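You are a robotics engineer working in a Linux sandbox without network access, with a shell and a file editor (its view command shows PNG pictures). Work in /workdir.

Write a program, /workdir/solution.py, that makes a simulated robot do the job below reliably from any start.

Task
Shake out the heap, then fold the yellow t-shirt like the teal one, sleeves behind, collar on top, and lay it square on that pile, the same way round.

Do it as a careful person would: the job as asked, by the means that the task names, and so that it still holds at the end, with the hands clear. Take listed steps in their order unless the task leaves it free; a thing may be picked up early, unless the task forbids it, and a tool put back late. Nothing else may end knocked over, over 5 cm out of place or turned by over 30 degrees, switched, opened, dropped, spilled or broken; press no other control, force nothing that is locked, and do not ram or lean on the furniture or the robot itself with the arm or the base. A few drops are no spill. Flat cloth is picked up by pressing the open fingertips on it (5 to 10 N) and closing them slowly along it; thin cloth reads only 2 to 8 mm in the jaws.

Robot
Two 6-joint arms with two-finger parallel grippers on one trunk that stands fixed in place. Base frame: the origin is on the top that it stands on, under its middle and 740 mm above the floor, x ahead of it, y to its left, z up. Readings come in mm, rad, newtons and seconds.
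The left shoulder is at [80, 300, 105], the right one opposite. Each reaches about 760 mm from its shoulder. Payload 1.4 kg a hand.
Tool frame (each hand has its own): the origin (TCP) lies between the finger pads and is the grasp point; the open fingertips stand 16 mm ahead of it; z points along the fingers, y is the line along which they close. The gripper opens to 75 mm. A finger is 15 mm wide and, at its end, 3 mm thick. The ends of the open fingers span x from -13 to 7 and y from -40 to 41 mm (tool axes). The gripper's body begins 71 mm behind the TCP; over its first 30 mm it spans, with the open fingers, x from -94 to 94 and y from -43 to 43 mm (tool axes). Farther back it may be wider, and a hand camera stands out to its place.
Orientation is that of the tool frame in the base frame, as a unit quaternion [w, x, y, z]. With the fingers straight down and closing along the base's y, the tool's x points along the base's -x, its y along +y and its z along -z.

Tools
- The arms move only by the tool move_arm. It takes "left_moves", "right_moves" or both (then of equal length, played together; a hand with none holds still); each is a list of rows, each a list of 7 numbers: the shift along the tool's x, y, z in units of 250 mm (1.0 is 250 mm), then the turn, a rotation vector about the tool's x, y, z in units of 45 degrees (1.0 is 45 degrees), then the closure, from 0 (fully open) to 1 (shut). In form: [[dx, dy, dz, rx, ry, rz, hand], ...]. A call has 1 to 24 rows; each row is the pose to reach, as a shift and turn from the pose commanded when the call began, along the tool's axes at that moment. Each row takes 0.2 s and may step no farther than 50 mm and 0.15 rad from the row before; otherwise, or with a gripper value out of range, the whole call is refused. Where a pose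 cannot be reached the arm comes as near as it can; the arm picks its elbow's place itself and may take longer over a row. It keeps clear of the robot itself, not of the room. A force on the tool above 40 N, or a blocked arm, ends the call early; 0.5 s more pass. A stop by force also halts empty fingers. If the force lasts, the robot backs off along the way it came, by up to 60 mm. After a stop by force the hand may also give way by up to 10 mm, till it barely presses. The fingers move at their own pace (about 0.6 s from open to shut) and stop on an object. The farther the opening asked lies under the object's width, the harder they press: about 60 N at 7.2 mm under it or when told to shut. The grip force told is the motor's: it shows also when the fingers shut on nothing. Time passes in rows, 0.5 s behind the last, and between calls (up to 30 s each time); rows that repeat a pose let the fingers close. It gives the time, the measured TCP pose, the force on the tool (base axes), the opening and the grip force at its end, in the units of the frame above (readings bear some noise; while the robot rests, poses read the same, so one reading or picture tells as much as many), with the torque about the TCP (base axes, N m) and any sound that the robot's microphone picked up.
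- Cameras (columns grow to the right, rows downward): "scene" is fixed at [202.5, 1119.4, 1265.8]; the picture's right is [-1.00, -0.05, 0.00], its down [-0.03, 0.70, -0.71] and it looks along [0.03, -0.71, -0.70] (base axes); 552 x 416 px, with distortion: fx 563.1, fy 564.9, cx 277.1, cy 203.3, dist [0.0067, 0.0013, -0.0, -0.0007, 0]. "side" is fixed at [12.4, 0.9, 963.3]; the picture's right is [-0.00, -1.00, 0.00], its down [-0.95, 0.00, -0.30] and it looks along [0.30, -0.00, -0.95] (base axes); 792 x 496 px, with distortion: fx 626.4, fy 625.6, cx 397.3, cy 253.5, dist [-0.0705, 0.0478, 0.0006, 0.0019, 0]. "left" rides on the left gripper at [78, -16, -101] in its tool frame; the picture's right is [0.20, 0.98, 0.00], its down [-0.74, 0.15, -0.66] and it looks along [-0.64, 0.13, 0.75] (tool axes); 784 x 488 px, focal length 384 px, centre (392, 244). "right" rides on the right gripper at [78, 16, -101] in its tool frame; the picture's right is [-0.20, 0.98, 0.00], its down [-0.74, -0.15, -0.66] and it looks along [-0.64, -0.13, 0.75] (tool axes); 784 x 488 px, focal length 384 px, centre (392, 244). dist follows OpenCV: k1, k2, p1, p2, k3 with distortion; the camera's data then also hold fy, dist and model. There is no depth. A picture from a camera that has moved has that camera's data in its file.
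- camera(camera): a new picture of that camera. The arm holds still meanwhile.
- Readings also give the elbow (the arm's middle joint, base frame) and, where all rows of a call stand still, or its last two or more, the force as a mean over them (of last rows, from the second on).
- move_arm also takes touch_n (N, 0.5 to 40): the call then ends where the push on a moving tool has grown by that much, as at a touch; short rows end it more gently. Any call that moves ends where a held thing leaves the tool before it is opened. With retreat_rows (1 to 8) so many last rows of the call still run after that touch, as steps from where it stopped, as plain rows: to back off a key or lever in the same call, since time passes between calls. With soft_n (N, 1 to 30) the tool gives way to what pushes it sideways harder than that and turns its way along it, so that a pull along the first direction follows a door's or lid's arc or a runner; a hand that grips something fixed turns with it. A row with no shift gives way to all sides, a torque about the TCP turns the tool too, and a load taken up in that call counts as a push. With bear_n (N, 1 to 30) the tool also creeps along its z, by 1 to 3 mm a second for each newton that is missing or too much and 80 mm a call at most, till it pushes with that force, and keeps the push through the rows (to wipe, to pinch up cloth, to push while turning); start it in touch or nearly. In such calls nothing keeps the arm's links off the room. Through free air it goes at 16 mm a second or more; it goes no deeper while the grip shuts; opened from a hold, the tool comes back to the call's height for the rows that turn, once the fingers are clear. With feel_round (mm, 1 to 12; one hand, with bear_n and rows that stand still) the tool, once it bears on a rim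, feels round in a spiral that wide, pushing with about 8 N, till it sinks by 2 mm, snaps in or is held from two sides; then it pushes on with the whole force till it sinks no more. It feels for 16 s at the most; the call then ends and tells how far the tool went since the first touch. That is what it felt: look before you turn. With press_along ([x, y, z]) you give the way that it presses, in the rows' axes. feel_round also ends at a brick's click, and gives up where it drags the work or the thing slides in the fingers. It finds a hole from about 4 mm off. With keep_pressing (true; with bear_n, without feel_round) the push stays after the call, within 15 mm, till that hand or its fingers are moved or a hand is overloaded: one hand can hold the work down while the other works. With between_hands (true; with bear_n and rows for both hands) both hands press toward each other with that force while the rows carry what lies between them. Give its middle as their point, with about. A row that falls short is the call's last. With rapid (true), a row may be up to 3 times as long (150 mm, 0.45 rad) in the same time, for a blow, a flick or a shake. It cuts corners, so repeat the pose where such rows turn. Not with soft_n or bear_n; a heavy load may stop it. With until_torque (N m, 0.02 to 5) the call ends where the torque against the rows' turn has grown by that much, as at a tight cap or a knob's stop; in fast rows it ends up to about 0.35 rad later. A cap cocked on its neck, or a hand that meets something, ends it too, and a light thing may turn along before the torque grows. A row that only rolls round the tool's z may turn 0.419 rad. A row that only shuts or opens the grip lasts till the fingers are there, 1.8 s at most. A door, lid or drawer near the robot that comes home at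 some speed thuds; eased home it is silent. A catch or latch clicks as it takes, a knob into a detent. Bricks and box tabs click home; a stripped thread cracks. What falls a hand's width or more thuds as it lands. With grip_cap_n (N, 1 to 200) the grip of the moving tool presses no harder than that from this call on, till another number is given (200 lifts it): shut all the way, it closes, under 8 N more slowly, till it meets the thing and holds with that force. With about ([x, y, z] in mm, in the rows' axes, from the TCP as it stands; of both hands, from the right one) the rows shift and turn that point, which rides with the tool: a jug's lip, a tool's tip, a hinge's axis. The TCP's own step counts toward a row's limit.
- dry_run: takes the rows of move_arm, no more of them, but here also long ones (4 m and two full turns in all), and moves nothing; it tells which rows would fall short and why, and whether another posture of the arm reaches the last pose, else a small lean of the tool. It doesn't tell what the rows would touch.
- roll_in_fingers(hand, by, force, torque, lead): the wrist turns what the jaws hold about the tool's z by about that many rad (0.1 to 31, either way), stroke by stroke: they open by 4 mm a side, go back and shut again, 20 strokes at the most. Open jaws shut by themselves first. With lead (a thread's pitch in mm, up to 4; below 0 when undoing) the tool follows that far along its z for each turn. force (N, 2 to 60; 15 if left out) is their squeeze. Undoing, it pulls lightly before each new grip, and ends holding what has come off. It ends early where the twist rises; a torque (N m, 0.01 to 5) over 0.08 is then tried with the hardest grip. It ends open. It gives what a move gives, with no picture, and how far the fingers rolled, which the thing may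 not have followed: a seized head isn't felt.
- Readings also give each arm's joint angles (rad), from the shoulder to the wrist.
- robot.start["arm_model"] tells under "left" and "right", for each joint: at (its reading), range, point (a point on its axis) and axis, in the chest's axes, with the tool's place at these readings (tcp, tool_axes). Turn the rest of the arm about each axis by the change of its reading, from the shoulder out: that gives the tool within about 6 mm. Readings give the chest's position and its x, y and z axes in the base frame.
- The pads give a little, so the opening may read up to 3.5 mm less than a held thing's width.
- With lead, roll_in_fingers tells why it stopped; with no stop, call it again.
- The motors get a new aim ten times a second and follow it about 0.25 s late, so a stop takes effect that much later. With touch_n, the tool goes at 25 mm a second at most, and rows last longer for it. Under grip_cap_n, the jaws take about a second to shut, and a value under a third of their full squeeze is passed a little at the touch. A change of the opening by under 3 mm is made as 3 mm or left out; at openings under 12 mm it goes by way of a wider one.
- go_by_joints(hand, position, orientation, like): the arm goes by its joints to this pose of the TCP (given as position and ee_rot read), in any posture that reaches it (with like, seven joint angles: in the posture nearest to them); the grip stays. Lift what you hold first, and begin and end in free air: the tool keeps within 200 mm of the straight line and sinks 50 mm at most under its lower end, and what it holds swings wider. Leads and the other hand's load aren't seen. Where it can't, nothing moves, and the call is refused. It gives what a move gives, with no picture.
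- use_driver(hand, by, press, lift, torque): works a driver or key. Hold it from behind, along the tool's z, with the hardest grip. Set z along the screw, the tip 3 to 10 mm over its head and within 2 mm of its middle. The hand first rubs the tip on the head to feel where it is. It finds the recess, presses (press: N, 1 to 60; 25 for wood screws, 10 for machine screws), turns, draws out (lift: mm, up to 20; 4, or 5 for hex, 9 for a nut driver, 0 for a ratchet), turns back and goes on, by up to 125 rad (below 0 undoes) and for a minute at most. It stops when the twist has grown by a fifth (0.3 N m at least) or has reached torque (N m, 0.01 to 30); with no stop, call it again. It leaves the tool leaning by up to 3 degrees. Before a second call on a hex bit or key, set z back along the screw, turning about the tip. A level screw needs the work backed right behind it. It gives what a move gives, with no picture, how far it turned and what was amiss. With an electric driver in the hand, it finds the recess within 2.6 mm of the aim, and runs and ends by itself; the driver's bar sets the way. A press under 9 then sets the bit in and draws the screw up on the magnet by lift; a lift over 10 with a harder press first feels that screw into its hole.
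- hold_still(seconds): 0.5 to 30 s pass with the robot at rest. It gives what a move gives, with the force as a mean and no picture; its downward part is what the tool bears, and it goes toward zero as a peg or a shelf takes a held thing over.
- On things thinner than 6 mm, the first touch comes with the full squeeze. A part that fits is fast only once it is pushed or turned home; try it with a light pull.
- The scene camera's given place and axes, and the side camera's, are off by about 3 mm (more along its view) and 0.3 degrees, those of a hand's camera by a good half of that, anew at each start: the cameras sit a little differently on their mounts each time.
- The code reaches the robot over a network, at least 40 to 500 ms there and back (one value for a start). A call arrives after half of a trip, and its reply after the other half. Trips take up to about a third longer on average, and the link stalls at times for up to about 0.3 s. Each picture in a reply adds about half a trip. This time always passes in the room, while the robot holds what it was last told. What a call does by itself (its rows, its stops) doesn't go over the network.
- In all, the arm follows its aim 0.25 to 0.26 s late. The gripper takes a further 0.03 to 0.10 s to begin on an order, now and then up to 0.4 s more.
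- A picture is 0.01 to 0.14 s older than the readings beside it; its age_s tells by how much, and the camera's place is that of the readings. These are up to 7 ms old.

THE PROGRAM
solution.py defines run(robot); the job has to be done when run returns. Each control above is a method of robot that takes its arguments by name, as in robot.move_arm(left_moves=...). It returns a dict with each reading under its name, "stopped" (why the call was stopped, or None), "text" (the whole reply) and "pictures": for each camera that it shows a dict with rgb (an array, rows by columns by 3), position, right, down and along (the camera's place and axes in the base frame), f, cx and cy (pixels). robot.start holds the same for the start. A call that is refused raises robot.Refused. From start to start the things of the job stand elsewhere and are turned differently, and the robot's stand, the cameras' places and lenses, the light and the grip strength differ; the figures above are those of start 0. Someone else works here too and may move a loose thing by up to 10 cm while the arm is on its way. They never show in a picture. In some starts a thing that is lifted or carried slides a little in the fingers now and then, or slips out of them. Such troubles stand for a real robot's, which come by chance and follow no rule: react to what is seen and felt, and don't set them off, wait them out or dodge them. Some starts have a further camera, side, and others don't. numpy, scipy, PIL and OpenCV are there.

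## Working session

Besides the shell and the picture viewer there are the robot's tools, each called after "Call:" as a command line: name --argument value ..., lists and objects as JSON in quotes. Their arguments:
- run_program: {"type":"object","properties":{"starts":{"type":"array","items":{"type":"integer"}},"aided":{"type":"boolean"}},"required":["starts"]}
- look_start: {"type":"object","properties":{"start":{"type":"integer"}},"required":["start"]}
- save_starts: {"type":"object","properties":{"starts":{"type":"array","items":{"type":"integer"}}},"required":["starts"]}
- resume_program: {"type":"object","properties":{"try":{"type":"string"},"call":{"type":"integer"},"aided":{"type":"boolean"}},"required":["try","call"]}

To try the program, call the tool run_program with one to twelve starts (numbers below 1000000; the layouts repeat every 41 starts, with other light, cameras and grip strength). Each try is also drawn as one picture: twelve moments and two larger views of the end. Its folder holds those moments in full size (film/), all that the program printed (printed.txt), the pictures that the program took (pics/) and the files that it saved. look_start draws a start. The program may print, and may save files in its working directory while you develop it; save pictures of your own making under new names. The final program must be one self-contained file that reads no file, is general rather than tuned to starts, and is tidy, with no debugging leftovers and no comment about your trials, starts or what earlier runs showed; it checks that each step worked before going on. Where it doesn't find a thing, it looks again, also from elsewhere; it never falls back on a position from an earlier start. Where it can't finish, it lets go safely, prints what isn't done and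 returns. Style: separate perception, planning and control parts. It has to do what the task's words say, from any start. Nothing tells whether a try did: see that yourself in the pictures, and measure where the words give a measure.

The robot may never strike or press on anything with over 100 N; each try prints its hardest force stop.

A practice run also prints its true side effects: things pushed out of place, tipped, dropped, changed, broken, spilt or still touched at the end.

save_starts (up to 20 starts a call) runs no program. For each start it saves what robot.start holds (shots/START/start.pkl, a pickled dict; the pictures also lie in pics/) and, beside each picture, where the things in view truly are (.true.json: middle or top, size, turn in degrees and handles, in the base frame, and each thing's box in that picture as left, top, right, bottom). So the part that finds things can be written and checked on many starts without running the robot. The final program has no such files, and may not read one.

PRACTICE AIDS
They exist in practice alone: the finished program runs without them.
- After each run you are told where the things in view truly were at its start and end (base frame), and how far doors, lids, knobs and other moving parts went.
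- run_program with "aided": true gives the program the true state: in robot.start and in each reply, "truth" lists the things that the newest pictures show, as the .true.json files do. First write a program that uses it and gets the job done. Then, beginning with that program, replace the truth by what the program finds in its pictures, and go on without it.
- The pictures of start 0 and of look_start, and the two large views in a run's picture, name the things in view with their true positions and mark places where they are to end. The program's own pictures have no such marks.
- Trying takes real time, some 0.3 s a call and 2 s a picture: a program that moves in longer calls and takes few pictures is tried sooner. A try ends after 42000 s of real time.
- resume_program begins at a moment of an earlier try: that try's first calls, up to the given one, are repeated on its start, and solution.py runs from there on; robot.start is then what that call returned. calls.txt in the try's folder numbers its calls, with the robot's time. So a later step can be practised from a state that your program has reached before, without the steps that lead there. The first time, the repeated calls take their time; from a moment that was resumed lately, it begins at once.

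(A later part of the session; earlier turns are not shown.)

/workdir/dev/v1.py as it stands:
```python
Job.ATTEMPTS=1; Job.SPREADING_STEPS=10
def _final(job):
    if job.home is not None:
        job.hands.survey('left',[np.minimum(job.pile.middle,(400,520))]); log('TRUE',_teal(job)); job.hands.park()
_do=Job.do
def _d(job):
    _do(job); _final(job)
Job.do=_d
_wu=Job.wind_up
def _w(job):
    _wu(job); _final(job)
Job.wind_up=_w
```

View /workdir/tmp/a.png

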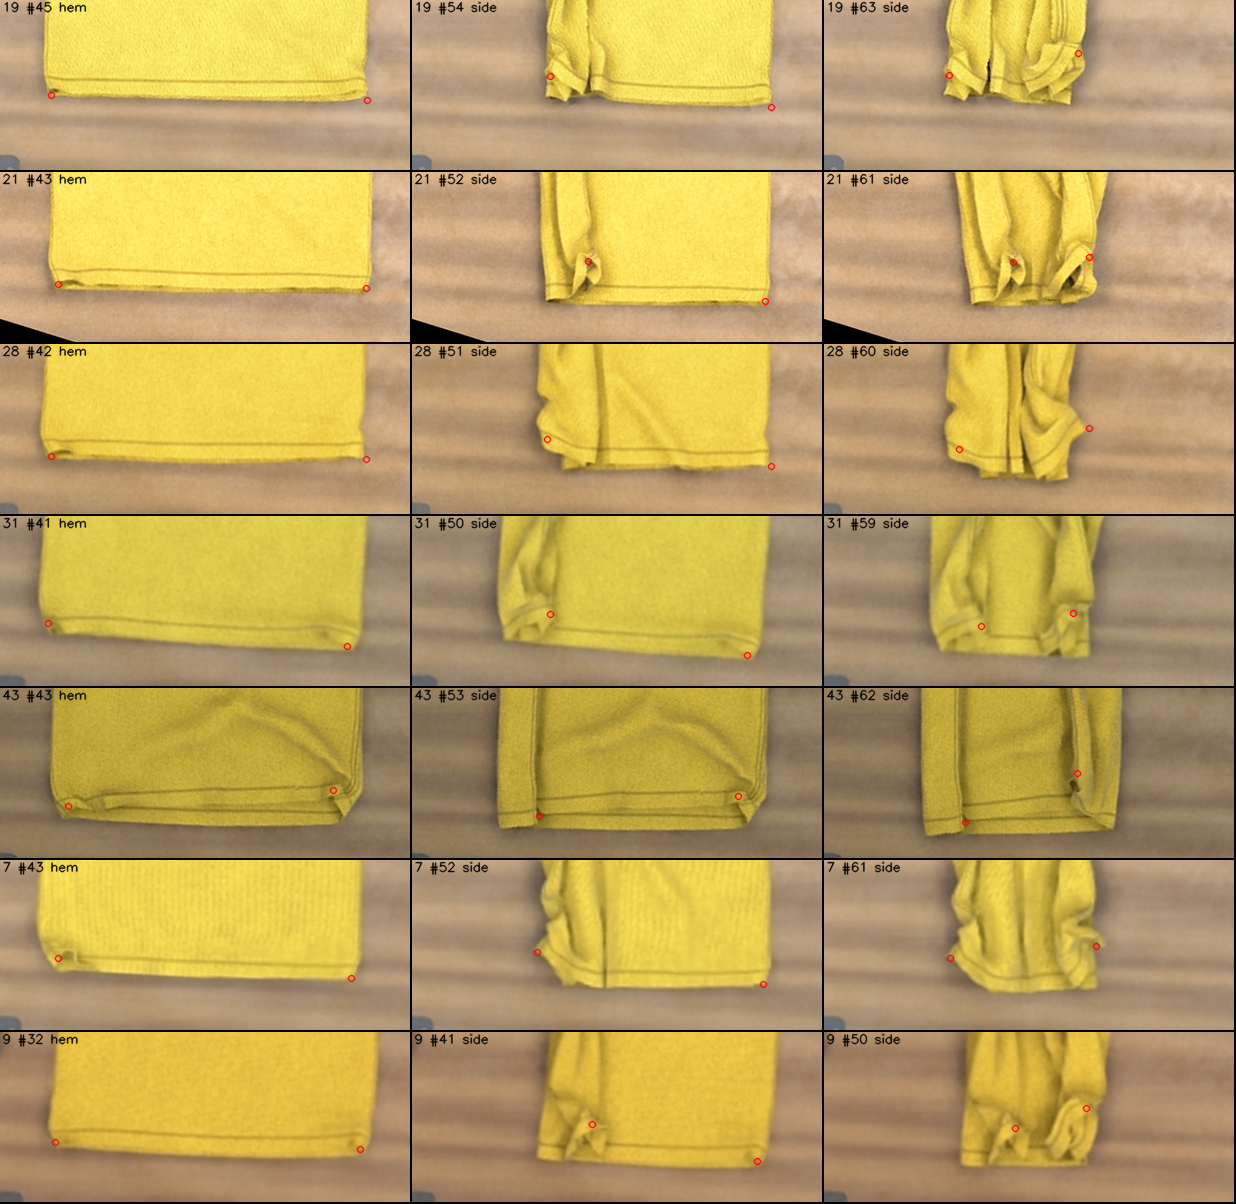

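```bash
cd /workdir && wc -l src/*.py dev/hook.py dev/v1.py && cat src/00_head.py src/20_arms.py src/30_plans.py
```

```text
   52 src/00_head.py
   89 src/10_vision.py
  291 src/15_shirt.py
  186 src/20_arms.py
  393 src/30_plans.py
  231 src/40_control.py
  222 src/50_job.py
   90 dev/hook.py
   12 dev/v1.py
 1566 total
"""Shake out a crumpled t-shirt, fold it like the ones on the pile and lay it on that pile.

Units are mm, rad and N in the robot's base frame, unless a name says otherwise.
"""
from contextlib import suppress
from dataclasses import dataclass, field, replace
from functools import cached_property
from itertools import groupby, product, takewhile

import cv2
import numpy as np
from scipy import ndimage
from scipy.spatial import cKDTree
from scipy.spatial.transform import Rotation

cv2.setNumThreads(1)

HANDS = ("left", "right")
SIDE = {"left": 1, "right": -1}
AHEAD, LEFTWARD = np.array([1.0, 0.0]), np.array([0.0, 1.0])
TABLE_END = 530.0
PILE_HEIGHT = 42.0
deg = np.radians


class GiveUp(Exception):
    """The job can't be finished; the message tells why."""


def unit(v):
    v = np.asarray(v, float)
    return v / max(np.linalg.norm(v), 1e-9)


def heading(v):
    return float(np.arctan2(v[1], v[0]))


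def direction(angle):
    return np.array([np.cos(angle), np.sin(angle)])


def left_of(v):
    return np.array([-v[1], v[0]], float)


def wrap(angle):
    return (angle + np.pi) % (2 * np.pi) - np.pi


def at_height(xy, z):
    return np.array([xy[0], xy[1], z], float)


# ----------------------------------------------------------------------------------------------
# Planning: the arms' kinematics
# ----------------------------------------------------------------------------------------------

OPEN, SHUT = 0.0, 1.0
FULL_GAP = 75.0
TIP_AHEAD = 16.0


def grip_for(gap):
    return float(np.clip(1 - gap / FULL_GAP, OPEN, SHUT))


def tool_axes(yaw, lean=0.0, toward=None):
    """Fingers down and closing across `yaw`; then their tips lean toward a heading (`yaw` if none)."""
    hinge = -left_of(direction(yaw if toward is None else toward))
    return turned(Rotation.from_euler("ZY", [yaw, np.pi]).as_matrix(), lean * at_height(hinge, 0.0))


def fingertip_drop(axes, gap):
    """How far the lowest corner of the fingertips lies under the TCP."""
    return float(np.abs(axes[2, :2]) @ [8.0, gap / 2] - TIP_AHEAD * axes[2, 2])


def yaw_of(axes):
    """The yaw that the tool has once it is stood upright."""
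    hinge = np.cross(axes[:, 2], [0.0, 0.0, -1.0])
    upright = turned(axes, unit(hinge) * np.arctan2(np.linalg.norm(hinge), -axes[2, 2]))
    return heading(-upright[:, 0])


def turn_between(a, b):
    """The rotation vector that takes the axes a to the axes b, in the base frame."""
    return Rotation.from_matrix(b @ a.T).as_rotvec()


def turned(axes, rotvec):
    return Rotation.from_rotvec(rotvec).as_matrix() @ axes


@dataclass
class Pose:
    position: np.ndarray
    axes: np.ndarray
    grip: float = OPEN

    def moved(self, shift):
        return replace(self, position=self.position + np.asarray(shift, float))


@dataclass
class Grasp:
    """A pose on the surface under the cloth, the way into the cloth, the yaw, and the yaw that would suit best."""

    pose: Pose
    inward: np.ndarray
    yaw: float = 0.0
    ideal_yaw: float = 0.0


@dataclass
class Waypoint:
    """Poses for one hand or both, and how to get there: in rows of `step` mm, or in so many rows."""

    poses: dict
    step: float = 48.0
    rows: int = 0
    swing: bool = False
    rapid: bool = False


class Arm:
    """The kinematics of one arm, from the model that the robot gives."""

    JOINTS = [0, 1, 3, 4, 5, 6]
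    LIMIT_MARGIN = np.array([0.1, 0.1, 0.1, 0.05, 0.3, 0.06])
    STRAIGHTEST_ELBOW = 0.62
    WIDEST_ROLL = deg(112)

    def __init__(self, model, chest):
        self.rest = np.array(model["at"])[self.JOINTS]
        limits = np.array(model["range"])[self.JOINTS]
        self.low, self.high = limits[:, 0] + self.LIMIT_MARGIN, limits[:, 1] - self.LIMIT_MARGIN
        self.low[2] = self.STRAIGHTEST_ELBOW
        self.points = np.array(model["point"])[self.JOINTS] + chest
        self.axes = np.array([unit(a) for a in np.array(model["axis"])[self.JOINTS]])
        self.cross = [np.cross(np.eye(3), a) for a in self.axes]
        self.tcp = np.array(model["tcp"]) + chest
        self.tool = Rotation.from_matrix(np.array(model["tool_axes"]).T).as_matrix()
        self.foot = self.points[0, :2]

    def forward(self, joints):
        """The TCP, the tool's axes, and a point and the axis of each joint."""
        rot, shift, points, axes = np.eye(3), np.zeros(3), [], []
        for point, axis, k, angle in zip(self.points, self.axes, self.cross, joints - self.rest):
            points.append(rot @ point + shift)
            axes.append(rot @ axis)
            step = np.eye(3) + np.sin(angle) * k + (1 - np.cos(angle)) * k @ k
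            shift = shift + rot @ (point - step @ point)
            rot = rot @ step
        return rot @ self.tcp + shift, rot @ self.tool, np.array(points), np.array(axes)

    def nearest(self, pose, seed=None):
        """The reachable pose nearest to this one; the position counts before the turn.

        Gives its joints, the pose, and by how much (mm, rad) it falls short.
        """
        joints, weight = np.clip(self._seed(pose) if seed is None else seed, self.low, self.high), 20.0
        for _ in range(40):
            tcp, tool, points, axes = self.forward(joints)
            error = np.r_[pose.position - tcp, weight * turn_between(tool, pose.axes)]
            jacobian = np.r_[np.cross(axes, tcp - points).T, weight * axes.T]
            free = np.ones(6, bool)
            while True:
                j = jacobian * free
                step = np.linalg.solve(j.T @ j + 40 * np.eye(6), j.T @ error)
                blocked = free & (((joints <= self.low) & (step < 0)) | ((joints >= self.high) & (step > 0)))
                if not blocked.any():
                    break
                free &= ~blocked
            size = np.abs(step).max()
            if size < 1e-3:
                break
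            joints = np.clip(joints + step * min(1.0, 0.3 / size), self.low, self.high)
        short = np.linalg.norm(error[:3]), np.linalg.norm(error[3:]) / weight
        if short[0] > 1.0 or short[1] > 0.005:
            pose = Pose(tcp if short[0] > 1.0 else pose.position, tool, pose.grip)
        return joints, pose, short

    def _seed(self, pose):
        """A posture with the arm swung toward the pose and the hand rolled toward it."""
        seed = self.rest.copy()
        bearing = self.bearing(pose.position)
        seed[0] += self.axes[0, 2] * bearing
        seed[5] += self.axes[5, 2] * wrap(yaw_of(pose.axes) - bearing)
        return seed

    def bearing(self, point):
        return heading(np.asarray(point[:2]) - self.foot)

    def distance(self, point):
        return float(np.linalg.norm(np.asarray(point[:2]) - self.foot))

    def pressing_depth(self, point):
        """How far under a surface the soft arm has to aim to press on it with 5 to 10 N."""
        return 3.0 + 0.028 * self.distance(point)

    def reaches(self, pose):
        shift, turn = self.nearest(pose)[2]
        return shift < 1.5 and turn < 0.02

    def stance(self, position, yaw, grip=SHUT, least_lean=0.0):
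        """The most upright pose there: the tool leans outward when far or high, inward near the arm's foot."""
        bearing = self.bearing(position)
        yaw = bearing + np.clip(yaw - bearing, -self.WIDEST_ROLL, self.WIDEST_ROLL)
        least = least_lean - 28.0 * np.clip((175.0 - self.distance(position)) / 70.0, 0.0, 1.0)
        for lean in np.arange(least, 101.0, 5.0):
            pose = Pose(np.array(position, float), tool_axes(yaw, deg(lean), bearing), grip)
            if self.reaches(pose):
                break
        return pose

    def grasp(self, point, inward, later=(), tilt=0.0, floor=0.0):
        """The best way to pinch at a point with jaws that close along `inward`, or None.

        The hand tilts by up to `tilt`, so that the outer finger is the lower one and gets under the cloth's edge.
        `later` holds the (place, turn) pairs that the hand has to get to afterwards.
        """
        bearing, line, options = self.bearing(point), heading(left_of(inward)), []
        for ideal in (bearing + wrap(line - bearing), bearing + wrap(line + np.pi - bearing)):
            twist = max([0.0] + [abs(ideal + turn - self.bearing(place)) - self.WIDEST_ROLL for place, turn in later])
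            for skew, lean, slope in product(deg(np.arange(-60, 61, 7.5)), deg([0, 10, 20, 28, 35]),
                                             np.arange(tilt, -0.01, -deg(6))):
                roll = ideal + skew - bearing
                camera_on_foot = self.distance(point) < 175 and abs(roll) < deg(45)
                if abs(roll) <= self.WIDEST_ROLL and not camera_on_foot:
                    cost = abs(skew) + 0.5 * lean + 0.1 * abs(roll) + 0.7 * twist + 1.5 * (tilt - slope)
                    options.append((cost, ideal + skew, lean * np.sign(np.cos(roll)), slope, ideal))
        for _, yaw, lean, slope, ideal in sorted(options)[:400]:
            hinge = direction(yaw) * np.sign(left_of(direction(yaw)) @ inward)
            pose = Pose(at_height(point, floor), turned(tool_axes(yaw, lean), slope * at_height(hinge, 0.0)))
            if all(self.reaches(pose.moved([0, 0, z])) for z in (40, 10)):
                return Grasp(pose, inward, yaw, ideal)
        return None


# ----------------------------------------------------------------------------------------------
# Planning: what the hands do with the cloth
# ----------------------------------------------------------------------------------------------

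@dataclass
class Plan:
    """Pinch with jaws that open by `bite`, follow the path, and draw off by the shifts in `away`.

    While the jaws close, the hands move into the cloth by `draw`; half the bite keeps the inner finger still.
    """

    name: str
    grasps: dict
    path: list
    away: dict
    bite: float = 44.0
    draw: float = 0.0
    least_gap: float = 1.0
    hover: float = 120.0
    approach: list = field(default_factory=list)
    retreat: list = field(default_factory=list)


@dataclass
class Hold:
    """How the hands hold the folded shirt: how far from its fold, and how far each from its middle."""

    length: float
    across: dict

    @property
    def clear_height(self):
        return PILE_HEIGHT + TIP_AHEAD + self.length + 36.0


def arc(start, end, part, end_height, rise):
    """A point on the bow along which an edge is folded over."""
    angle, way = np.pi * part, np.subtract(end, start)
    height = 26.0 + part * (end_height - 26.0) + rise * np.linalg.norm(way) / 2 * np.sin(angle)
    return at_height(start + way * (1 - np.cos(angle)) / 2, height)


class Spreading:
    """Plans that take the shirt from any state toward lying flat, face down, its collar away from the robot."""

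    HEM_PLACE = np.array([135.0, 0.0])

    def __init__(self, arms):
        self.arms = arms

    def drag(self, cloth, corner):
        """Lift the shirt by one corner so that it drops open, and draw it out toward the left."""
        inward = cloth.inward(corner)
        point = corner + 15.0 * inward
        hand = "right" if point[1] < 40 else "left"
        start, end = {"right": ((450.0, -340.0), (320.0, 120.0)), "left": ((330.0, -250.0), (320.0, 120.0))}[hand]
        arm, turn = self.arms[hand], wrap(-2 * heading(left_of(inward))) / 2
        grasp = arm.grasp(point, inward, [(end, turn)])
        if grasp is None:
            return None

        def at(place, height, part):
            place = at_height(place, height)
            return Waypoint({hand: arm.stance(place, grasp.yaw + part * (grasp.ideal_yaw + turn - grasp.yaw))})

        along = np.subtract(end, start)
        path = [at((point + start) / 2, 250, 0), at(start, 490, 0.2), at(start + 0.12 * along, 380, 0.3),
                at(start + 0.7 * along, 90, 0.8), at(end, 28, 1)]
        return Plan("drag", {hand: grasp}, path, {hand: 28.0 * unit(along)}, bite=38.0)

    def take_off(self, cloth, pile):
        """Lift the shirt off the pile, high enough to trail nowhere, and put it down on the free side of the table."""
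        arm = self.arms["left"]
        depth = Map.read(ndimage.distance_transform_edt(cloth.mask), cloth.points) * Map.CELL
        beyond = pile.distances(cloth.points)
        merit = np.minimum(depth, 40.0) - 100.0 * (np.abs(beyond) < 35.0) - 0.05 * np.linalg.norm(cloth.points - cloth.points.mean(0), axis=1)
        best = np.argmax(merit)
        point = cloth.points[best]
        grasp = arm.grasp(point, direction(arm.bearing(point) + np.pi / 2), floor=PILE_HEIGHT * (beyond[best] < 0))
        if grasp is None:
            return None
        places = [at_height(point, 150.0), (390.0, 200.0, 420.0), (350.0, -150.0, 400.0), (330.0, -170.0, 70.0)]
        path = [Waypoint({"left": arm.stance(place, arm.bearing(place))}) for place in places]
        return Plan("take off", {"left": grasp}, path, {"left": (0.0, 0.0)}, bite=50.0)

    def by_ends(self, cloth, ends):
        """Shake the shirt by two ends, such as the sleeves."""
        left, right = sorted(ends, key=lambda point: -point[1])
        width = min(np.linalg.norm(left - right) - 38.0, 435.0)
        inward = {"left": cloth.inward(left), "right": cloth.inward(right)}
        return self._hang("ends", {"left": left, "right": right}, inward, width, 350.0, (192.0, -38.0), shake=True)

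    def by_hem(self, cloth, placing):
        """Hang the shirt by the corners of its hem."""
        corners, inward = {}, {}
        for hand, side in zip(HANDS, sorted((1, -1), key=lambda side: -side * placing.across[1])):
            inward[hand] = unit(placing.up - side * placing.across)
            corners[hand] = cloth.outermost(placing.at(Cut.HEM_CORNER, side), -inward[hand], 30.0)
        return self._hang("hem", corners, inward, 296.0, Cut.LENGTH, self.HEM_PLACE + [24.0, 0.0], shake=False)

    def _hang(self, name, corners, inward, width, length, end, shake):
        """Lift the shirt taut between the hands, take it out over the table's edge and draw it back to `end`."""
        points = {hand: corners[hand] + 14.0 * inward[hand] for hand in HANDS}
        between = points["left"] - points["right"]
        if unit(between)[1] < 0.4:
            return None
        turns_over = (inward["left"] + inward["right"]) @ left_of(between) > 0
        grasps, yaws = {}, {}
        for hand, side in SIDE.items():
            slant = wrap(2 * (heading(inward[hand]) + np.pi / 2 - heading(between))) / 2
            line, y = heading(between) + slant, end[1] + side * width / 2
            turns = np.pi / 2 - line + np.array([0.0, -slant if turns_over else slant])
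            later = [((450.0, y), turns[0]), ((end[0], y), turns[1])]
            grasps[hand] = self.arms[hand].grasp(points[hand], inward[hand], later)
            if grasps[hand] is None:
                return None
< truncated lines 368-404 >
...lf.NEAR_YAW - 90)), far: direction(up - side * deg(125))}
        corner = cloth.outermost(placing.at(Cut.HEM_CORNER, side), outward - placing.up, 30.0)
        edges = {near: corner - 6.0 * outward, far: self._sleeve_edge(cloth, placing, side)}
        starts, ends = {}, {}
        for hand, role, u in ((near, "near", 25.0), (far, "far", 350.0)):
            starts[hand] = edges[hand] + (bite - 10.0) * inward[hand]
            flap = (starts[hand] - placing.at((u, 0.0))) @ outward - self.FOLD_LINE[role]
            ends[hand] = starts[hand] - (2 * flap - self.SLACK[role]) * outward
        points = {h: starts[h] - bite / 2 * inward[h] for h in HANDS}
        grasp = self.arms[far].grasp(points[far], inward[far], [(ends[far], side * deg(65))], deg(self.TILT))
        if grasp is None:
            return None

        def near_pose(position, part):
            """The wrist leans back, away from the other arm."""
            yaw, toward = deg(np.dot((1 - part, part), ((self.NEAR_YAW, self.NEAR_YAW), (self.END_YAW, 80.0))))
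            return Pose(position, tool_axes(up + side * yaw, deg(28), up + side * toward), SHUT)

        path = [Waypoint({near: near_pose(arc(starts[near], ends[near], part, 32.0, 0.8), part),
                          far: self.arms[far].stance(arc(starts[far], ends[far], part, 34.0, 0.8),
                                                     grasp.yaw + part * side * deg(65))})
                for part in np.linspace(0.1, 1.0, 10)]
        grasps = {far: grasp, near: Grasp(near_pose(at_height(points[near], 0.0), 0.0), inward[near])}
        waiting = Pose(np.array([200.0, -side * 50.0, 130.0]), tool_axes(side * deg(45), deg(25)), grip_for(40.0))
        clear = self.arms[far].stance(at_height(starts[far] + 50.0 * outward, 130.0), up, grip_for(40.0))
        aside = [Waypoint({near: waiting, far: clear}, swing=True)]
        return Plan("side", grasps, path, {h: -28.0 * outward for h in HANDS}, bite, bite / 2, hover=70.0,
                    approach=aside, retreat=aside)

    @staticmethod
    def _sleeve_edge(cloth, placing, side):
        """A point of the top edge, as far out as the sleeve lies spread."""
        shoulder, cuff = placing.at(Cut.SHOULDER, side), placing.at(Cut.CUFF_TOP, side)
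        along = unit(cuff - shoulder)
        inward = side * left_of(along)
        reach = next((d for d in (75.0, 60.0, 45.0, 30.0) if cloth.covers(shoulder + (d + 8) * along + 14 * inward)[0]), 0)
        return cloth.edge(shoulder + reach * along, inward)

    def _side_by_side(self, hand, position, up, grip=SHUT):
        """A pose for hands that work close together: the wrists lean apart, and back as far as the reach asks."""
        axes = tool_axes(heading(up) - SIDE[hand] * deg(102), deg(28), heading(up) - SIDE[hand] * np.pi / 2)
        for lean in np.arange(0.0, 60.0, 5.0):
            pose = Pose(position, turned(axes, -deg(lean) * at_height(left_of(up), 0.0)), grip)
            if self.arms[hand].reaches(pose):
                break
        return pose

    def half(self, cloth, strip):
        """Fold the hem up to the shoulders, holding it taut by both ends."""
        bite, starts, ends, grasps = 46.0, {}, {}, {}
        for hand, side in SIDE.items():
            hem = cloth.edge(strip.at(-strip.length / 2, side * (strip.width / 2 - 22.0)), strip.up)
            rim = cloth.edge(hem + 22.0 * strip.up + side * 22.0 * strip.across, -side * strip.across)
            starts[hand] = rim + (bite - 34.0) * strip.up - side * self.HALF_INSET * strip.across
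            pose = self._side_by_side(hand, at_height(starts[hand] - bite / 2 * strip.up, 0.0), strip.up)
            grasps[hand] = Grasp(pose, strip.up)
        span = (starts["left"] - starts["right"]) @ strip.across + 10.0
        for hand, side in SIDE.items():
            ends[hand] = strip.at(Cut.LENGTH - strip.length / 2 - self.HEM_SHORT, side * span / 2)

        def at(hand, part):
            place = arc(starts[hand], ends[hand], part, 42.0, 0.7)
            place[:2] += strip.across * ((ends[hand] - place[:2]) @ strip.across) * min(4 * part, 1.0)
            return self._side_by_side(hand, place, strip.up)

        path = [Waypoint({h: at(h, part) for h in HANDS}) for part in np.linspace(0.0, 1.0, 15)[1:]]
        above = [Waypoint({h: self._side_by_side(h, at_height(strip.at(x, SIDE[h] * 120.0), 130.0), strip.up, 0.5)
                           for h in HANDS}, swing=True) for x in (-strip.length / 2 + 60.0, strip.length / 2 - 80.0)]
        return Plan("half", grasps, path, {h: 28.0 * strip.up for h in HANDS}, bite, bite / 2, hover=80.0,
                    approach=above[:1], retreat=above[1:])

    def fetch(self, packet):
        """Draw the folded shirt by its closed end to where both hands can take its shoulders."""
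        arm, bite, tab = self.arms["left"], 46.0, 30.0
        start = packet.at(tab - packet.length / 2)
        grasp = arm.grasp(start - bite / 2 * packet.up, packet.up, tilt=deg(12))
        if grasp is None:
            return None
        end, up = self.FETCH_PLACE + tab * direction(self.FETCH_HEADING), direction(self.FETCH_HEADING)
        yaw = grasp.ideal_yaw + wrap(self.FETCH_HEADING - heading(packet.up))
        path = [Waypoint({"left": arm.stance(at_height(place, height), yaw)}, step=30.0)
                for place, height in ((end + 80.0 * up, 32.0), (end, 26.0))]
        return Plan("fetch", {"left": grasp}, path, {"left": -30.0 * up}, bite, bite / 2, least_gap=2.0, hover=80.0)


class Stacking:
    """Plans that carry the folded shirt by its shoulders and turn it over onto the pile."""

    BITE, TAB, TILT = 72.0, 60.0, deg(11)

    def __init__(self, arms):
        self.arms = arms

    @staticmethod
    def _carrying(hand, position, up, tilt=0.0):
        """A pose at a shoulder of the folded shirt: the wrists lean apart, and tilt to lower the outer finger."""
        axes = tool_axes(heading(up) + np.pi / 2, deg(28), heading(up) - SIDE[hand] * np.pi / 2)
        return Pose(position, turned(axes, tilt * at_height(left_of(up), 0.0)), SHUT)

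    def _held(self, hold, foot, up, along, height, tilt=0.0, **pace):
        """Both hands at the shirt's shoulders, `along` from the place of its fold and `height` up."""
        places = {hand: at_height(foot + along * up + hold.across[hand] * left_of(up), height) for hand in HANDS}
        return Waypoint({hand: self._carrying(hand, place, up, tilt) for hand, place in places.items()}, **pace)

    def lift(self, cloth, packet):
        """Take the folded shirt by both shoulders and lift it till it hangs clear of the pile's height."""
        foot, starts, grasps = packet.at(-packet.length / 2), {}, {}
        for hand, side in SIDE.items():
            top = cloth.edge(packet.at(packet.length / 2 - 15.0, side * (packet.width / 2 - 20.0)), -packet.up)
            starts[hand] = top - self.TAB * packet.up
            point = at_height(starts[hand] + self.BITE / 2 * packet.up, 0.0)
            grasps[hand] = Grasp(self._carrying(hand, point, packet.up, self.TILT), -packet.up)
        hold = Hold(np.mean([(start - foot) @ packet.up for start in starts.values()]),
                    {hand: (starts[hand] - foot) @ packet.across + side * 3.0 for hand, side in SIDE.items()})
        bow = [(hold.length * np.cos(angle), 26.0 + hold.length * np.sin(angle)) for angle in deg([15, 35, 55, 72])]
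        path = [self._held(hold, foot, packet.up, *place, step=30.0) for place in bow + [(70.0, hold.clear_height)]]
        above = {hand: self._carrying(hand, at_height(packet.at(packet.length / 2, side * 120.0), 130.0), packet.up)
                 for hand, side in SIDE.items()}
        return hold, Plan("lift", grasps, path, {hand: 28.0 * packet.up for hand in HANDS}, self.BITE, self.BITE / 2,
                          least_gap=2.0, hover=80.0, approach=[Waypoint(above, swing=True)])

    def lay(self, hold, packet, pile):
        """Waypoints that set the hanging fold on the pile's closed end and lay the shirt down, collar on top."""
        up, foot, tip, length = -pile.up, self._foot(packet, pile), PILE_HEIGHT + TIP_AHEAD, hold.length
        start = packet.at(70.0 - packet.length / 2)
        way = [self._held(hold, (start + foot) / 2, unit(up + packet.up), 0.0, hold.clear_height, step=30.0)]
        for along, height, pace in ((0, hold.clear_height, {"step": 30.0}), (0, hold.clear_height, {"rows": 2}),
                                    (4, tip + length + 4, {"step": 14.0}),
                                    (0.25 * length, tip + 0.92 * length, {"step": 18.0}),
                                    (0.72 * length, tip + 0.52 * length, {"step": 22.0}),
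                                    (length - 4.0, tip + 22, {"step": 16.0})):
            way.append(self._held(hold, foot, up, -along, height, **pace))
        return way

    def smooth(self, hold, packet, pile):
        """Waypoints that let go and stroke the pinched edge flat with the outer fingers."""
        way = []
        for sweep, height, gap, rows in ((0, 20, 18, 2), (4, 20, 44, 2), (40, 16, 44, 3), (64, 13, 34, 2), (64, 90, 34, 3)):
            along = hold.length - 7.0 + sweep + gap / 2
            held = self._held(hold, self._foot(packet, pile), -pile.up, -along, PILE_HEIGHT + height + 18.0, deg(10))
            poses = {}
            for hand, pose in held.poses.items():
                axes = self.arms[hand].nearest(pose)[1].axes
                place = at_height(pose.position, PILE_HEIGHT + height + fingertip_drop(axes, gap))
                poses[hand] = Pose(place, axes, grip_for(gap))
            way.append(Waypoint(poses, rows=rows))
        return way

    @staticmethod
    def _foot(packet, pile):
        """Where the fold has to come down."""
        return pile.at(-packet.length / 2 + 4.0, -4.0)


class Shifting:
    """Strokes of the left hand's open fingertips that bring the pile within both hands' reach, and back again.

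    Each gives its waypoints and the place where the pile should then be, or None if there is no such stroke.
    """

    WIDEST_SLANT, TIGHTEST_BEND, GYRATION = deg(28), 140.0, 80.0
    LAG, YIELD = 12.0, 0.7

    def __init__(self, arms):
        self.arm = arms["left"]

    @staticmethod
    def working_place(pile):
        """The nearest place where both hands can lay a shirt on the pile."""
        return replace(pile, middle=np.clip(pile.middle, (295.0, 265.0), (335.0, 265.0)), up=-AHEAD)

    def draw(self, pile, goal):
        """Press on the middle of the pile and take it along, in short steps so that its shirts stay together.

        The pile turns only while it slides, so a short way begins backward. The soft arm trails its command,
        so the stroke goes a little too far and comes back before the hand lifts.
        """
        way, turn = goal.middle - pile.middle, np.clip(wrap(heading(goal.up) - heading(pile.up)) / self.YIELD, -0.8, 0.8)
        length = np.linalg.norm(way)
        back = max(120.0 * abs(turn) - length / 2, 0.0)

        def at(distance, part, height=None, **pace):
            place = pile.middle + distance * unit(way)
            height = -2.0 * self.arm.pressing_depth(place) if height is None else height
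            yaw = self.arm.bearing((pile.middle + goal.middle) / 2) + (part - 0.5) * turn
            return Waypoint({"left": Pose(at_height(place, PILE_HEIGHT + TIP_AHEAD + height), tool_axes(yaw))}, **pace)

        lag = self.LAG * (1 + 1.5 * max(unit(way) @ direction(self.arm.bearing(goal.middle)), 0.0))
        stops = [*np.arange(0.0, -back, -20.0), *np.arange(-back, length + lag, 20.0), length + lag, length]
        stroke = [at(0, 0, 80, swing=True), at(0, 0, 14), at(0, 0, rows=3)]
        for stop, part in zip(stops, np.linspace(0.0, 1.0, len(stops))):
            stroke += [at(stop, part), at(stop, part, rows=3)]
        return stroke + [at(length, 1, 10, rows=3), at(length, 1, 80, rows=2)], goal

    def push(self, pile, goal):
        """Push low against the bottom shirt, from the right or from ahead, so that what lies on top isn't touched.

        The pile goes much as a cart does. A long way is gone straight, and the turn is left for its last stretch.
        """
        way = goal.middle - pile.middle
        straight = wrap(heading(left_of(way)) - heading(goal.up))
        end_heading = heading(goal.up) + np.clip(straight, -deg(8), deg(8))
        if np.linalg.norm(way) < 135:
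            return self._arc(pile, way, end_heading)
        way -= 85.0 * unit(unit(way) + direction(end_heading - np.pi / 2))
        return self._arc(pile, unit(way) * min(np.linalg.norm(way), 120.0), heading(left_of(way)))

    def _arc(self, pile, way, end_heading):
        most = np.linalg.norm(way) / self.TIGHTEST_BEND
        turn = np.clip(wrap(end_heading - heading(pile.up)), -most, most)
        inward, depth, room = max((-pile.across, pile.width / 2, 44.0), (pile.up, pile.length / 2, 34.0),
                                  key=lambda face: face[0] @ direction(heading(way) - turn / 2))
        slant = wrap(heading(way) - heading(inward) - turn / 2) / self.YIELD
        slant, depth = np.clip(slant, -self.WIDEST_SLANT, self.WIDEST_SLANT), depth - 0.7 * self.LAG
        length = way @ direction(heading(inward) + self.YIELD * slant + turn / 2)
        if length < 12:
            return None
        aside = np.clip(-(self.GYRATION ** 2 * turn / length + depth * np.sin(slant)) / np.cos(slant), -room, room)
        places, touches = [pile], [(pile.middle - (depth + 40.0) * inward + aside * left_of(inward), inward)]
        for part in np.linspace(0.0, 1.0, 2 + int(length / 30.0)):
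            facing = direction(heading(inward) + part * turn)
            middle = pile.middle + part * length * direction(heading(inward) + slant + part * turn / 2)
            places.append(replace(pile, middle=middle, up=direction(heading(pile.up) + part * turn)))
            touches.append((middle - depth * facing + aside * left_of(facing), facing))
        poses = max((list(takewhile(self.arm.reaches, (self._pushing(*touch, backward) for touch in touches)))
                     for backward in (True, False)), key=len)
        if len(poses) < 3:
            return None
        off = poses[-1].moved(at_height(-28.0 * touches[len(poses) - 1][1], 4.0))
        way = [Waypoint({"left": poses[0].moved([0, 0, 115])}, swing=True)]
        way += [Waypoint({"left": pose}, step=22.0) for pose in poses + [poses[-1], off]]
        return way + [Waypoint({"left": off.moved([0, 0, 115])})], places[len(poses) - 1]

    @staticmethod
    def _pushing(touch, facing, backward, lean=deg(32)):
        """The pose whose fingertips touch there side by side; the hand may push with either of its sides."""
        axes = tool_axes(heading(-facing if backward else facing), lean, heading(facing))
        ahead = TIP_AHEAD * np.sin(lean) + 8.0 * np.cos(lean)
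        return Pose(at_height(touch - ahead * facing, 10.0 + fingertip_drop(axes, FULL_GAP)), axes)
```

```bash
cd /workdir && cat src/40_control.py
```

```text
# ----------------------------------------------------------------------------------------------
# Control: moves
# ----------------------------------------------------------------------------------------------

class Line:
    """A move of the TCP, straight or swinging round the arm's foot; the tool turns as the joints would take it."""

    def __init__(self, arm, start, goal, swing=False):
        self.arm, self.start, self.swing = arm, start, swing
        self.first, reached, _ = arm.nearest(start)
        self.last, self.goal, _ = arm.nearest(goal)
        self.offset = turn_between(reached.axes, start.axes)
        self.length = np.linalg.norm(self.goal.position - start.position)
        self.turn = np.linalg.norm(turn_between(start.axes, self.goal.axes))

    def at(self, part):
        if part >= 1:
            return self.goal
        ends, weights = (self.start.position, self.goal.position), (1 - part, part)
        position = np.dot(weights, ends)
        if self.swing:
            distance = np.dot(weights, [self.arm.distance(end) for end in ends])
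            position[:2] = self.arm.foot + distance * direction(np.dot(weights, [self.arm.bearing(end) for end in ends]))
        joints = np.dot(weights, (self.first, self.last))
        wanted = Pose(position, self.arm.forward(joints)[1], np.dot(weights, (self.start.grip, self.goal.grip)))
        pose = self.arm.nearest(wanted, joints)[1]
        return replace(pose, axes=turned(pose.axes, (1 - part) * self.offset))


class Body:
    """Both arms: keeps the commanded poses and turns paths in the base frame into rows."""

    ROWS_A_CALL = 24

    def __init__(self, robot):
        self.robot = robot
        self.reading = robot.start
        chest = np.array(robot.start["chest position"])
        self.arms = {hand: Arm(robot.start["arm_model"][hand], chest) for hand in HANDS}
        self.pose, self.exact = {}, {}
        for hand in HANDS:
            self._take_measured_pose(hand)

    def gap(self, hand):
        return self.reading[hand + "_finger_gap"]

    def position(self, hand):
        return np.array(self.reading[hand + "_position"], float)

    def squeezes(self, hand):
        return self.reading[hand + "_finger_force"] > 8

    def holds(self, hand):
        return self.pose[hand].grip == SHUT and self.gap(hand) > 0.6

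    def picture(self, camera):
        return self.robot.camera(camera=camera)["pictures"][camera]

    def _take_measured_pose(self, hand):
        w, x, y, z = self.reading[hand + "_ee_rot"]
        grip = SHUT if self.squeezes(hand) else grip_for(self.gap(hand))
        self.pose[hand] = Pose(self.position(hand), Rotation.from_quat([x, y, z, w]).as_matrix(), grip)
        self.exact[hand] = False

    def jump(self, hand, pose):
        """Go through free air by the joints; this also makes the commanded pose known exactly."""
        joints, pose, _ = self.arms[hand].nearest(pose)
        x, y, z, w = Rotation.from_matrix(pose.axes).as_quat()
        self.reading = self.robot.go_by_joints(
            hand=hand, position=pose.position.tolist(), orientation=[w, x, y, z],
            like=np.insert(joints, 2, 0.0).tolist())
        if self.reading["stopped"]:
            self._take_measured_pose(hand)
        else:
            self.pose[hand], self.exact[hand] = replace(pose, grip=self.pose[hand].grip), True

    def move(self, waypoints):
        """Go through the waypoints. Returns False if the move ended early."""
        for rapid, group in groupby(waypoints, key=lambda waypoint: waypoint.rapid):
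            rows = self._rows(list(group), rapid)
            while rows:
                count = self._rows_in_call(rows)
                if not self._play(rows[:count], rapid):
                    return False
                rows = rows[count:]
        return True

    def _rows(self, waypoints, rapid):
        hands = [hand for hand in HANDS if any(hand in waypoint.poses for waypoint in waypoints)]
        longest, widest = (148.0, 0.42) if rapid else (49.0, 0.14)
        rows, now = [], dict(self.pose)
        for waypoint in waypoints:
            lines = {h: Line(self.arms[h], now[h], waypoint.poses.get(h, now[h]), waypoint.swing) for h in hands}
            length = max(line.length for line in lines.values())
            count = int(np.ceil(max(waypoint.rows or length / waypoint.step, length / longest,
                                    max(line.turn for line in lines.values()) / widest, 1)))
            while True:
                part = [{h: line.at((k + 1) / count) for h, line in lines.items()} for k in range(count)]
                excess = max(max(np.linalg.norm(turn_between(a[h].axes, b[h].axes)) / widest,
                                 np.linalg.norm(a[h].position - b[h].position) / longest)
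                             for a, b in zip([now] + part, part) for h in hands)
                if excess <= 1:
                    break
                if count > 100:
                    raise GiveUp("an arm finds no smooth way to its next place")
                count = max(count + 1, int(count * min(excess, 2.0)))
            rows += part
            now.update(part[-1])
        return rows

    def _rows_in_call(self, rows):
        """A call takes a limited number of rows, and well under half a turn in all."""
        for count, row in enumerate(rows[:self.ROWS_A_CALL]):
            if any(np.linalg.norm(turn_between(self.pose[h].axes, pose.axes)) > 2.0 for h, pose in row.items()):
                return count
        return self.ROWS_A_CALL

    def _moves(self, rows):
        moves = {}
        for hand in rows[0]:
            start = self.pose[hand]
            moves[hand + "_moves"] = [
                np.r_[start.axes.T @ (row[hand].position - start.position) / 250.0,
                      start.axes.T @ turn_between(start.axes, row[hand].axes) / (np.pi / 4),
                      np.clip(row[hand].grip, OPEN, SHUT)].tolist() for row in rows]
        return moves

    def _play(self, rows, rapid):
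        self.reading = self.robot.move_arm(**self._moves(rows), **({"rapid": True} if rapid else {}))
        if self.reading["stopped"] or "out of reach" in self.reading["text"]:
            for hand in rows[0]:
                self._take_measured_pose(hand)
            return False
        self.pose.update(rows[-1])
        return all(np.linalg.norm(self.position(hand) - pose.position) < 50 for hand, pose in rows[-1].items())


# ----------------------------------------------------------------------------------------------
# Control: handling cloth
# ----------------------------------------------------------------------------------------------

class Hands:
    """Carries out plans: goes there, pinches, follows the path and lets go."""

    def __init__(self, body):
        self.body = body

    def _resting(self, hand):
        pose = Pose(np.array([190.0, SIDE[hand] * 540.0, 230.0]), tool_axes(SIDE[hand] * deg(62), deg(30)))
        return replace(pose, grip=self.body.pose[hand].grip)

    def park(self):
        """Take both arms out of the view onto the middle of the table."""
        poses = {hand: self._resting(hand) for hand in HANDS}
        self.body.move([Waypoint(poses, swing=True)])
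        for hand in HANDS:
            if not self.body.exact[hand]:
                self.body.jump(hand, poses[hand])

    def uncover_pile(self):
        """Swing the left arm over the middle of the table, out of the view onto the pile."""
        pose = Pose(np.array([215.0, -110.0, 200.0]), tool_axes(deg(-69), deg(35)), self.body.pose["left"].grip)
        self.body.move([Waypoint({"left": pose, "right": self._resting("right")}, swing=True)])

    def survey(self, hand, places):
        """Pictures of a hand's own camera from above these places."""
        arm, pictures = self.body.arms[hand], []
        for place in places:
            pose = arm.stance(at_height(place, 165.0), arm.bearing(place), OPEN)
            self.body.move([Waypoint({hand: pose}, swing=True), Waypoint({hand: pose}, rows=2)])
            pictures.append(self.body.picture(hand))
        return pictures

    def hover(self, plan):
        """Bring the open hands above their grasps."""
        grip = grip_for(plan.bite)
        way = [replace(w, poses={h: replace(pose, grip=grip) for h, pose in w.poses.items()}) for w in plan.approach]
        above = {h: replace(grasp.pose.moved([0, 0, plan.hover]), grip=grip) for h, grasp in plan.grasps.items()}
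        return self.body.move(way + [Waypoint(above, swing=not way)])

    def pinch(self, plan):
        """Pinch the cloth; a hand that gets too little of it tries again, harder and farther in."""
        empty = list(plan.grasps)
        for attempt in range(3):
            if not self.body.move(self._pinch_way(plan, empty, attempt)):
                return False
            empty = [hand for hand in plan.grasps if self.body.gap(hand) < plan.least_gap]
            if not empty:
                return True
        return False

    def _pinch_way(self, plan, hands, attempt):
        """Press the open fingertips on the cloth, close them slowly and lift a little."""
        def at(height, closed, drawn, rows=1):
            gap, poses = plan.bite * (1 - closed), {}
            for hand in hands:
                pose, inward = plan.grasps[hand].pose, plan.grasps[hand].inward
                depth = self.body.arms[hand].pressing_depth(pose.position) + 4.0 * attempt
                shift = at_height((7.0 * attempt + drawn * plan.draw) * inward, fingertip_drop(pose.axes, gap) - depth)
                poses[hand] = replace(pose.moved(shift + [0, 0, height]), grip=grip_for(gap))
            return Waypoint(poses, rows=rows)

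        return [at(34, 0, 0, 3), at(0, 0, 0, 2), at(-2, 0, 0.15), at(0, 0.3, 0.45),
                at(-2, 0.6, 0.8), at(0, 1, 1), at(0, 1, 1), at(3, 1, 1), at(7, 1, 1), at(25, 1, 1)]

    def follow(self, plan, path):
        """Go along a path; if the cloth is lost on the way, take what is still held back to where it lay."""
        if self.body.move(path) and all(self.body.holds(hand) for hand in plan.grasps):
            return True
        if any(self.body.holds(hand) for hand in plan.grasps):
            self.body.move([Waypoint({h: replace(grasp.pose.moved([0, 0, 45]), grip=SHUT)
                                      for h, grasp in plan.grasps.items()}, swing=True)])
        return False

    def let_go(self, away):
        """Open a little and draw the fingers off the cloth, each hand by its shift; then open and rise."""
        def at(part, height, rows, extra=0.0):
            return Waypoint({h: replace(start[h].moved(at_height(part * np.asarray(shift), height)),
                                        grip=grip_for(gaps[h] + extra)) for h, shift in away.items()}, rows=rows)

        start, gaps = dict(self.body.pose), {h: self.body.gap(h) + 13.0 for h in away}
        if not self.body.move([at(0.1, 0, 1), at(0.2, 0, 1), at(1, 4, 3), at(1, 30, 1, 8), at(1, 75, 1, 16)]):
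            self.rise(away)

    def rise(self, hands):
        """Open and go straight up."""
        for height in (4.0, 70.0):
            self.body.move([Waypoint({h: replace(self.body.pose[h].moved([0, 0, height]), grip=grip_for(45.0))
                                      for h in hands}, rows=3)])
```

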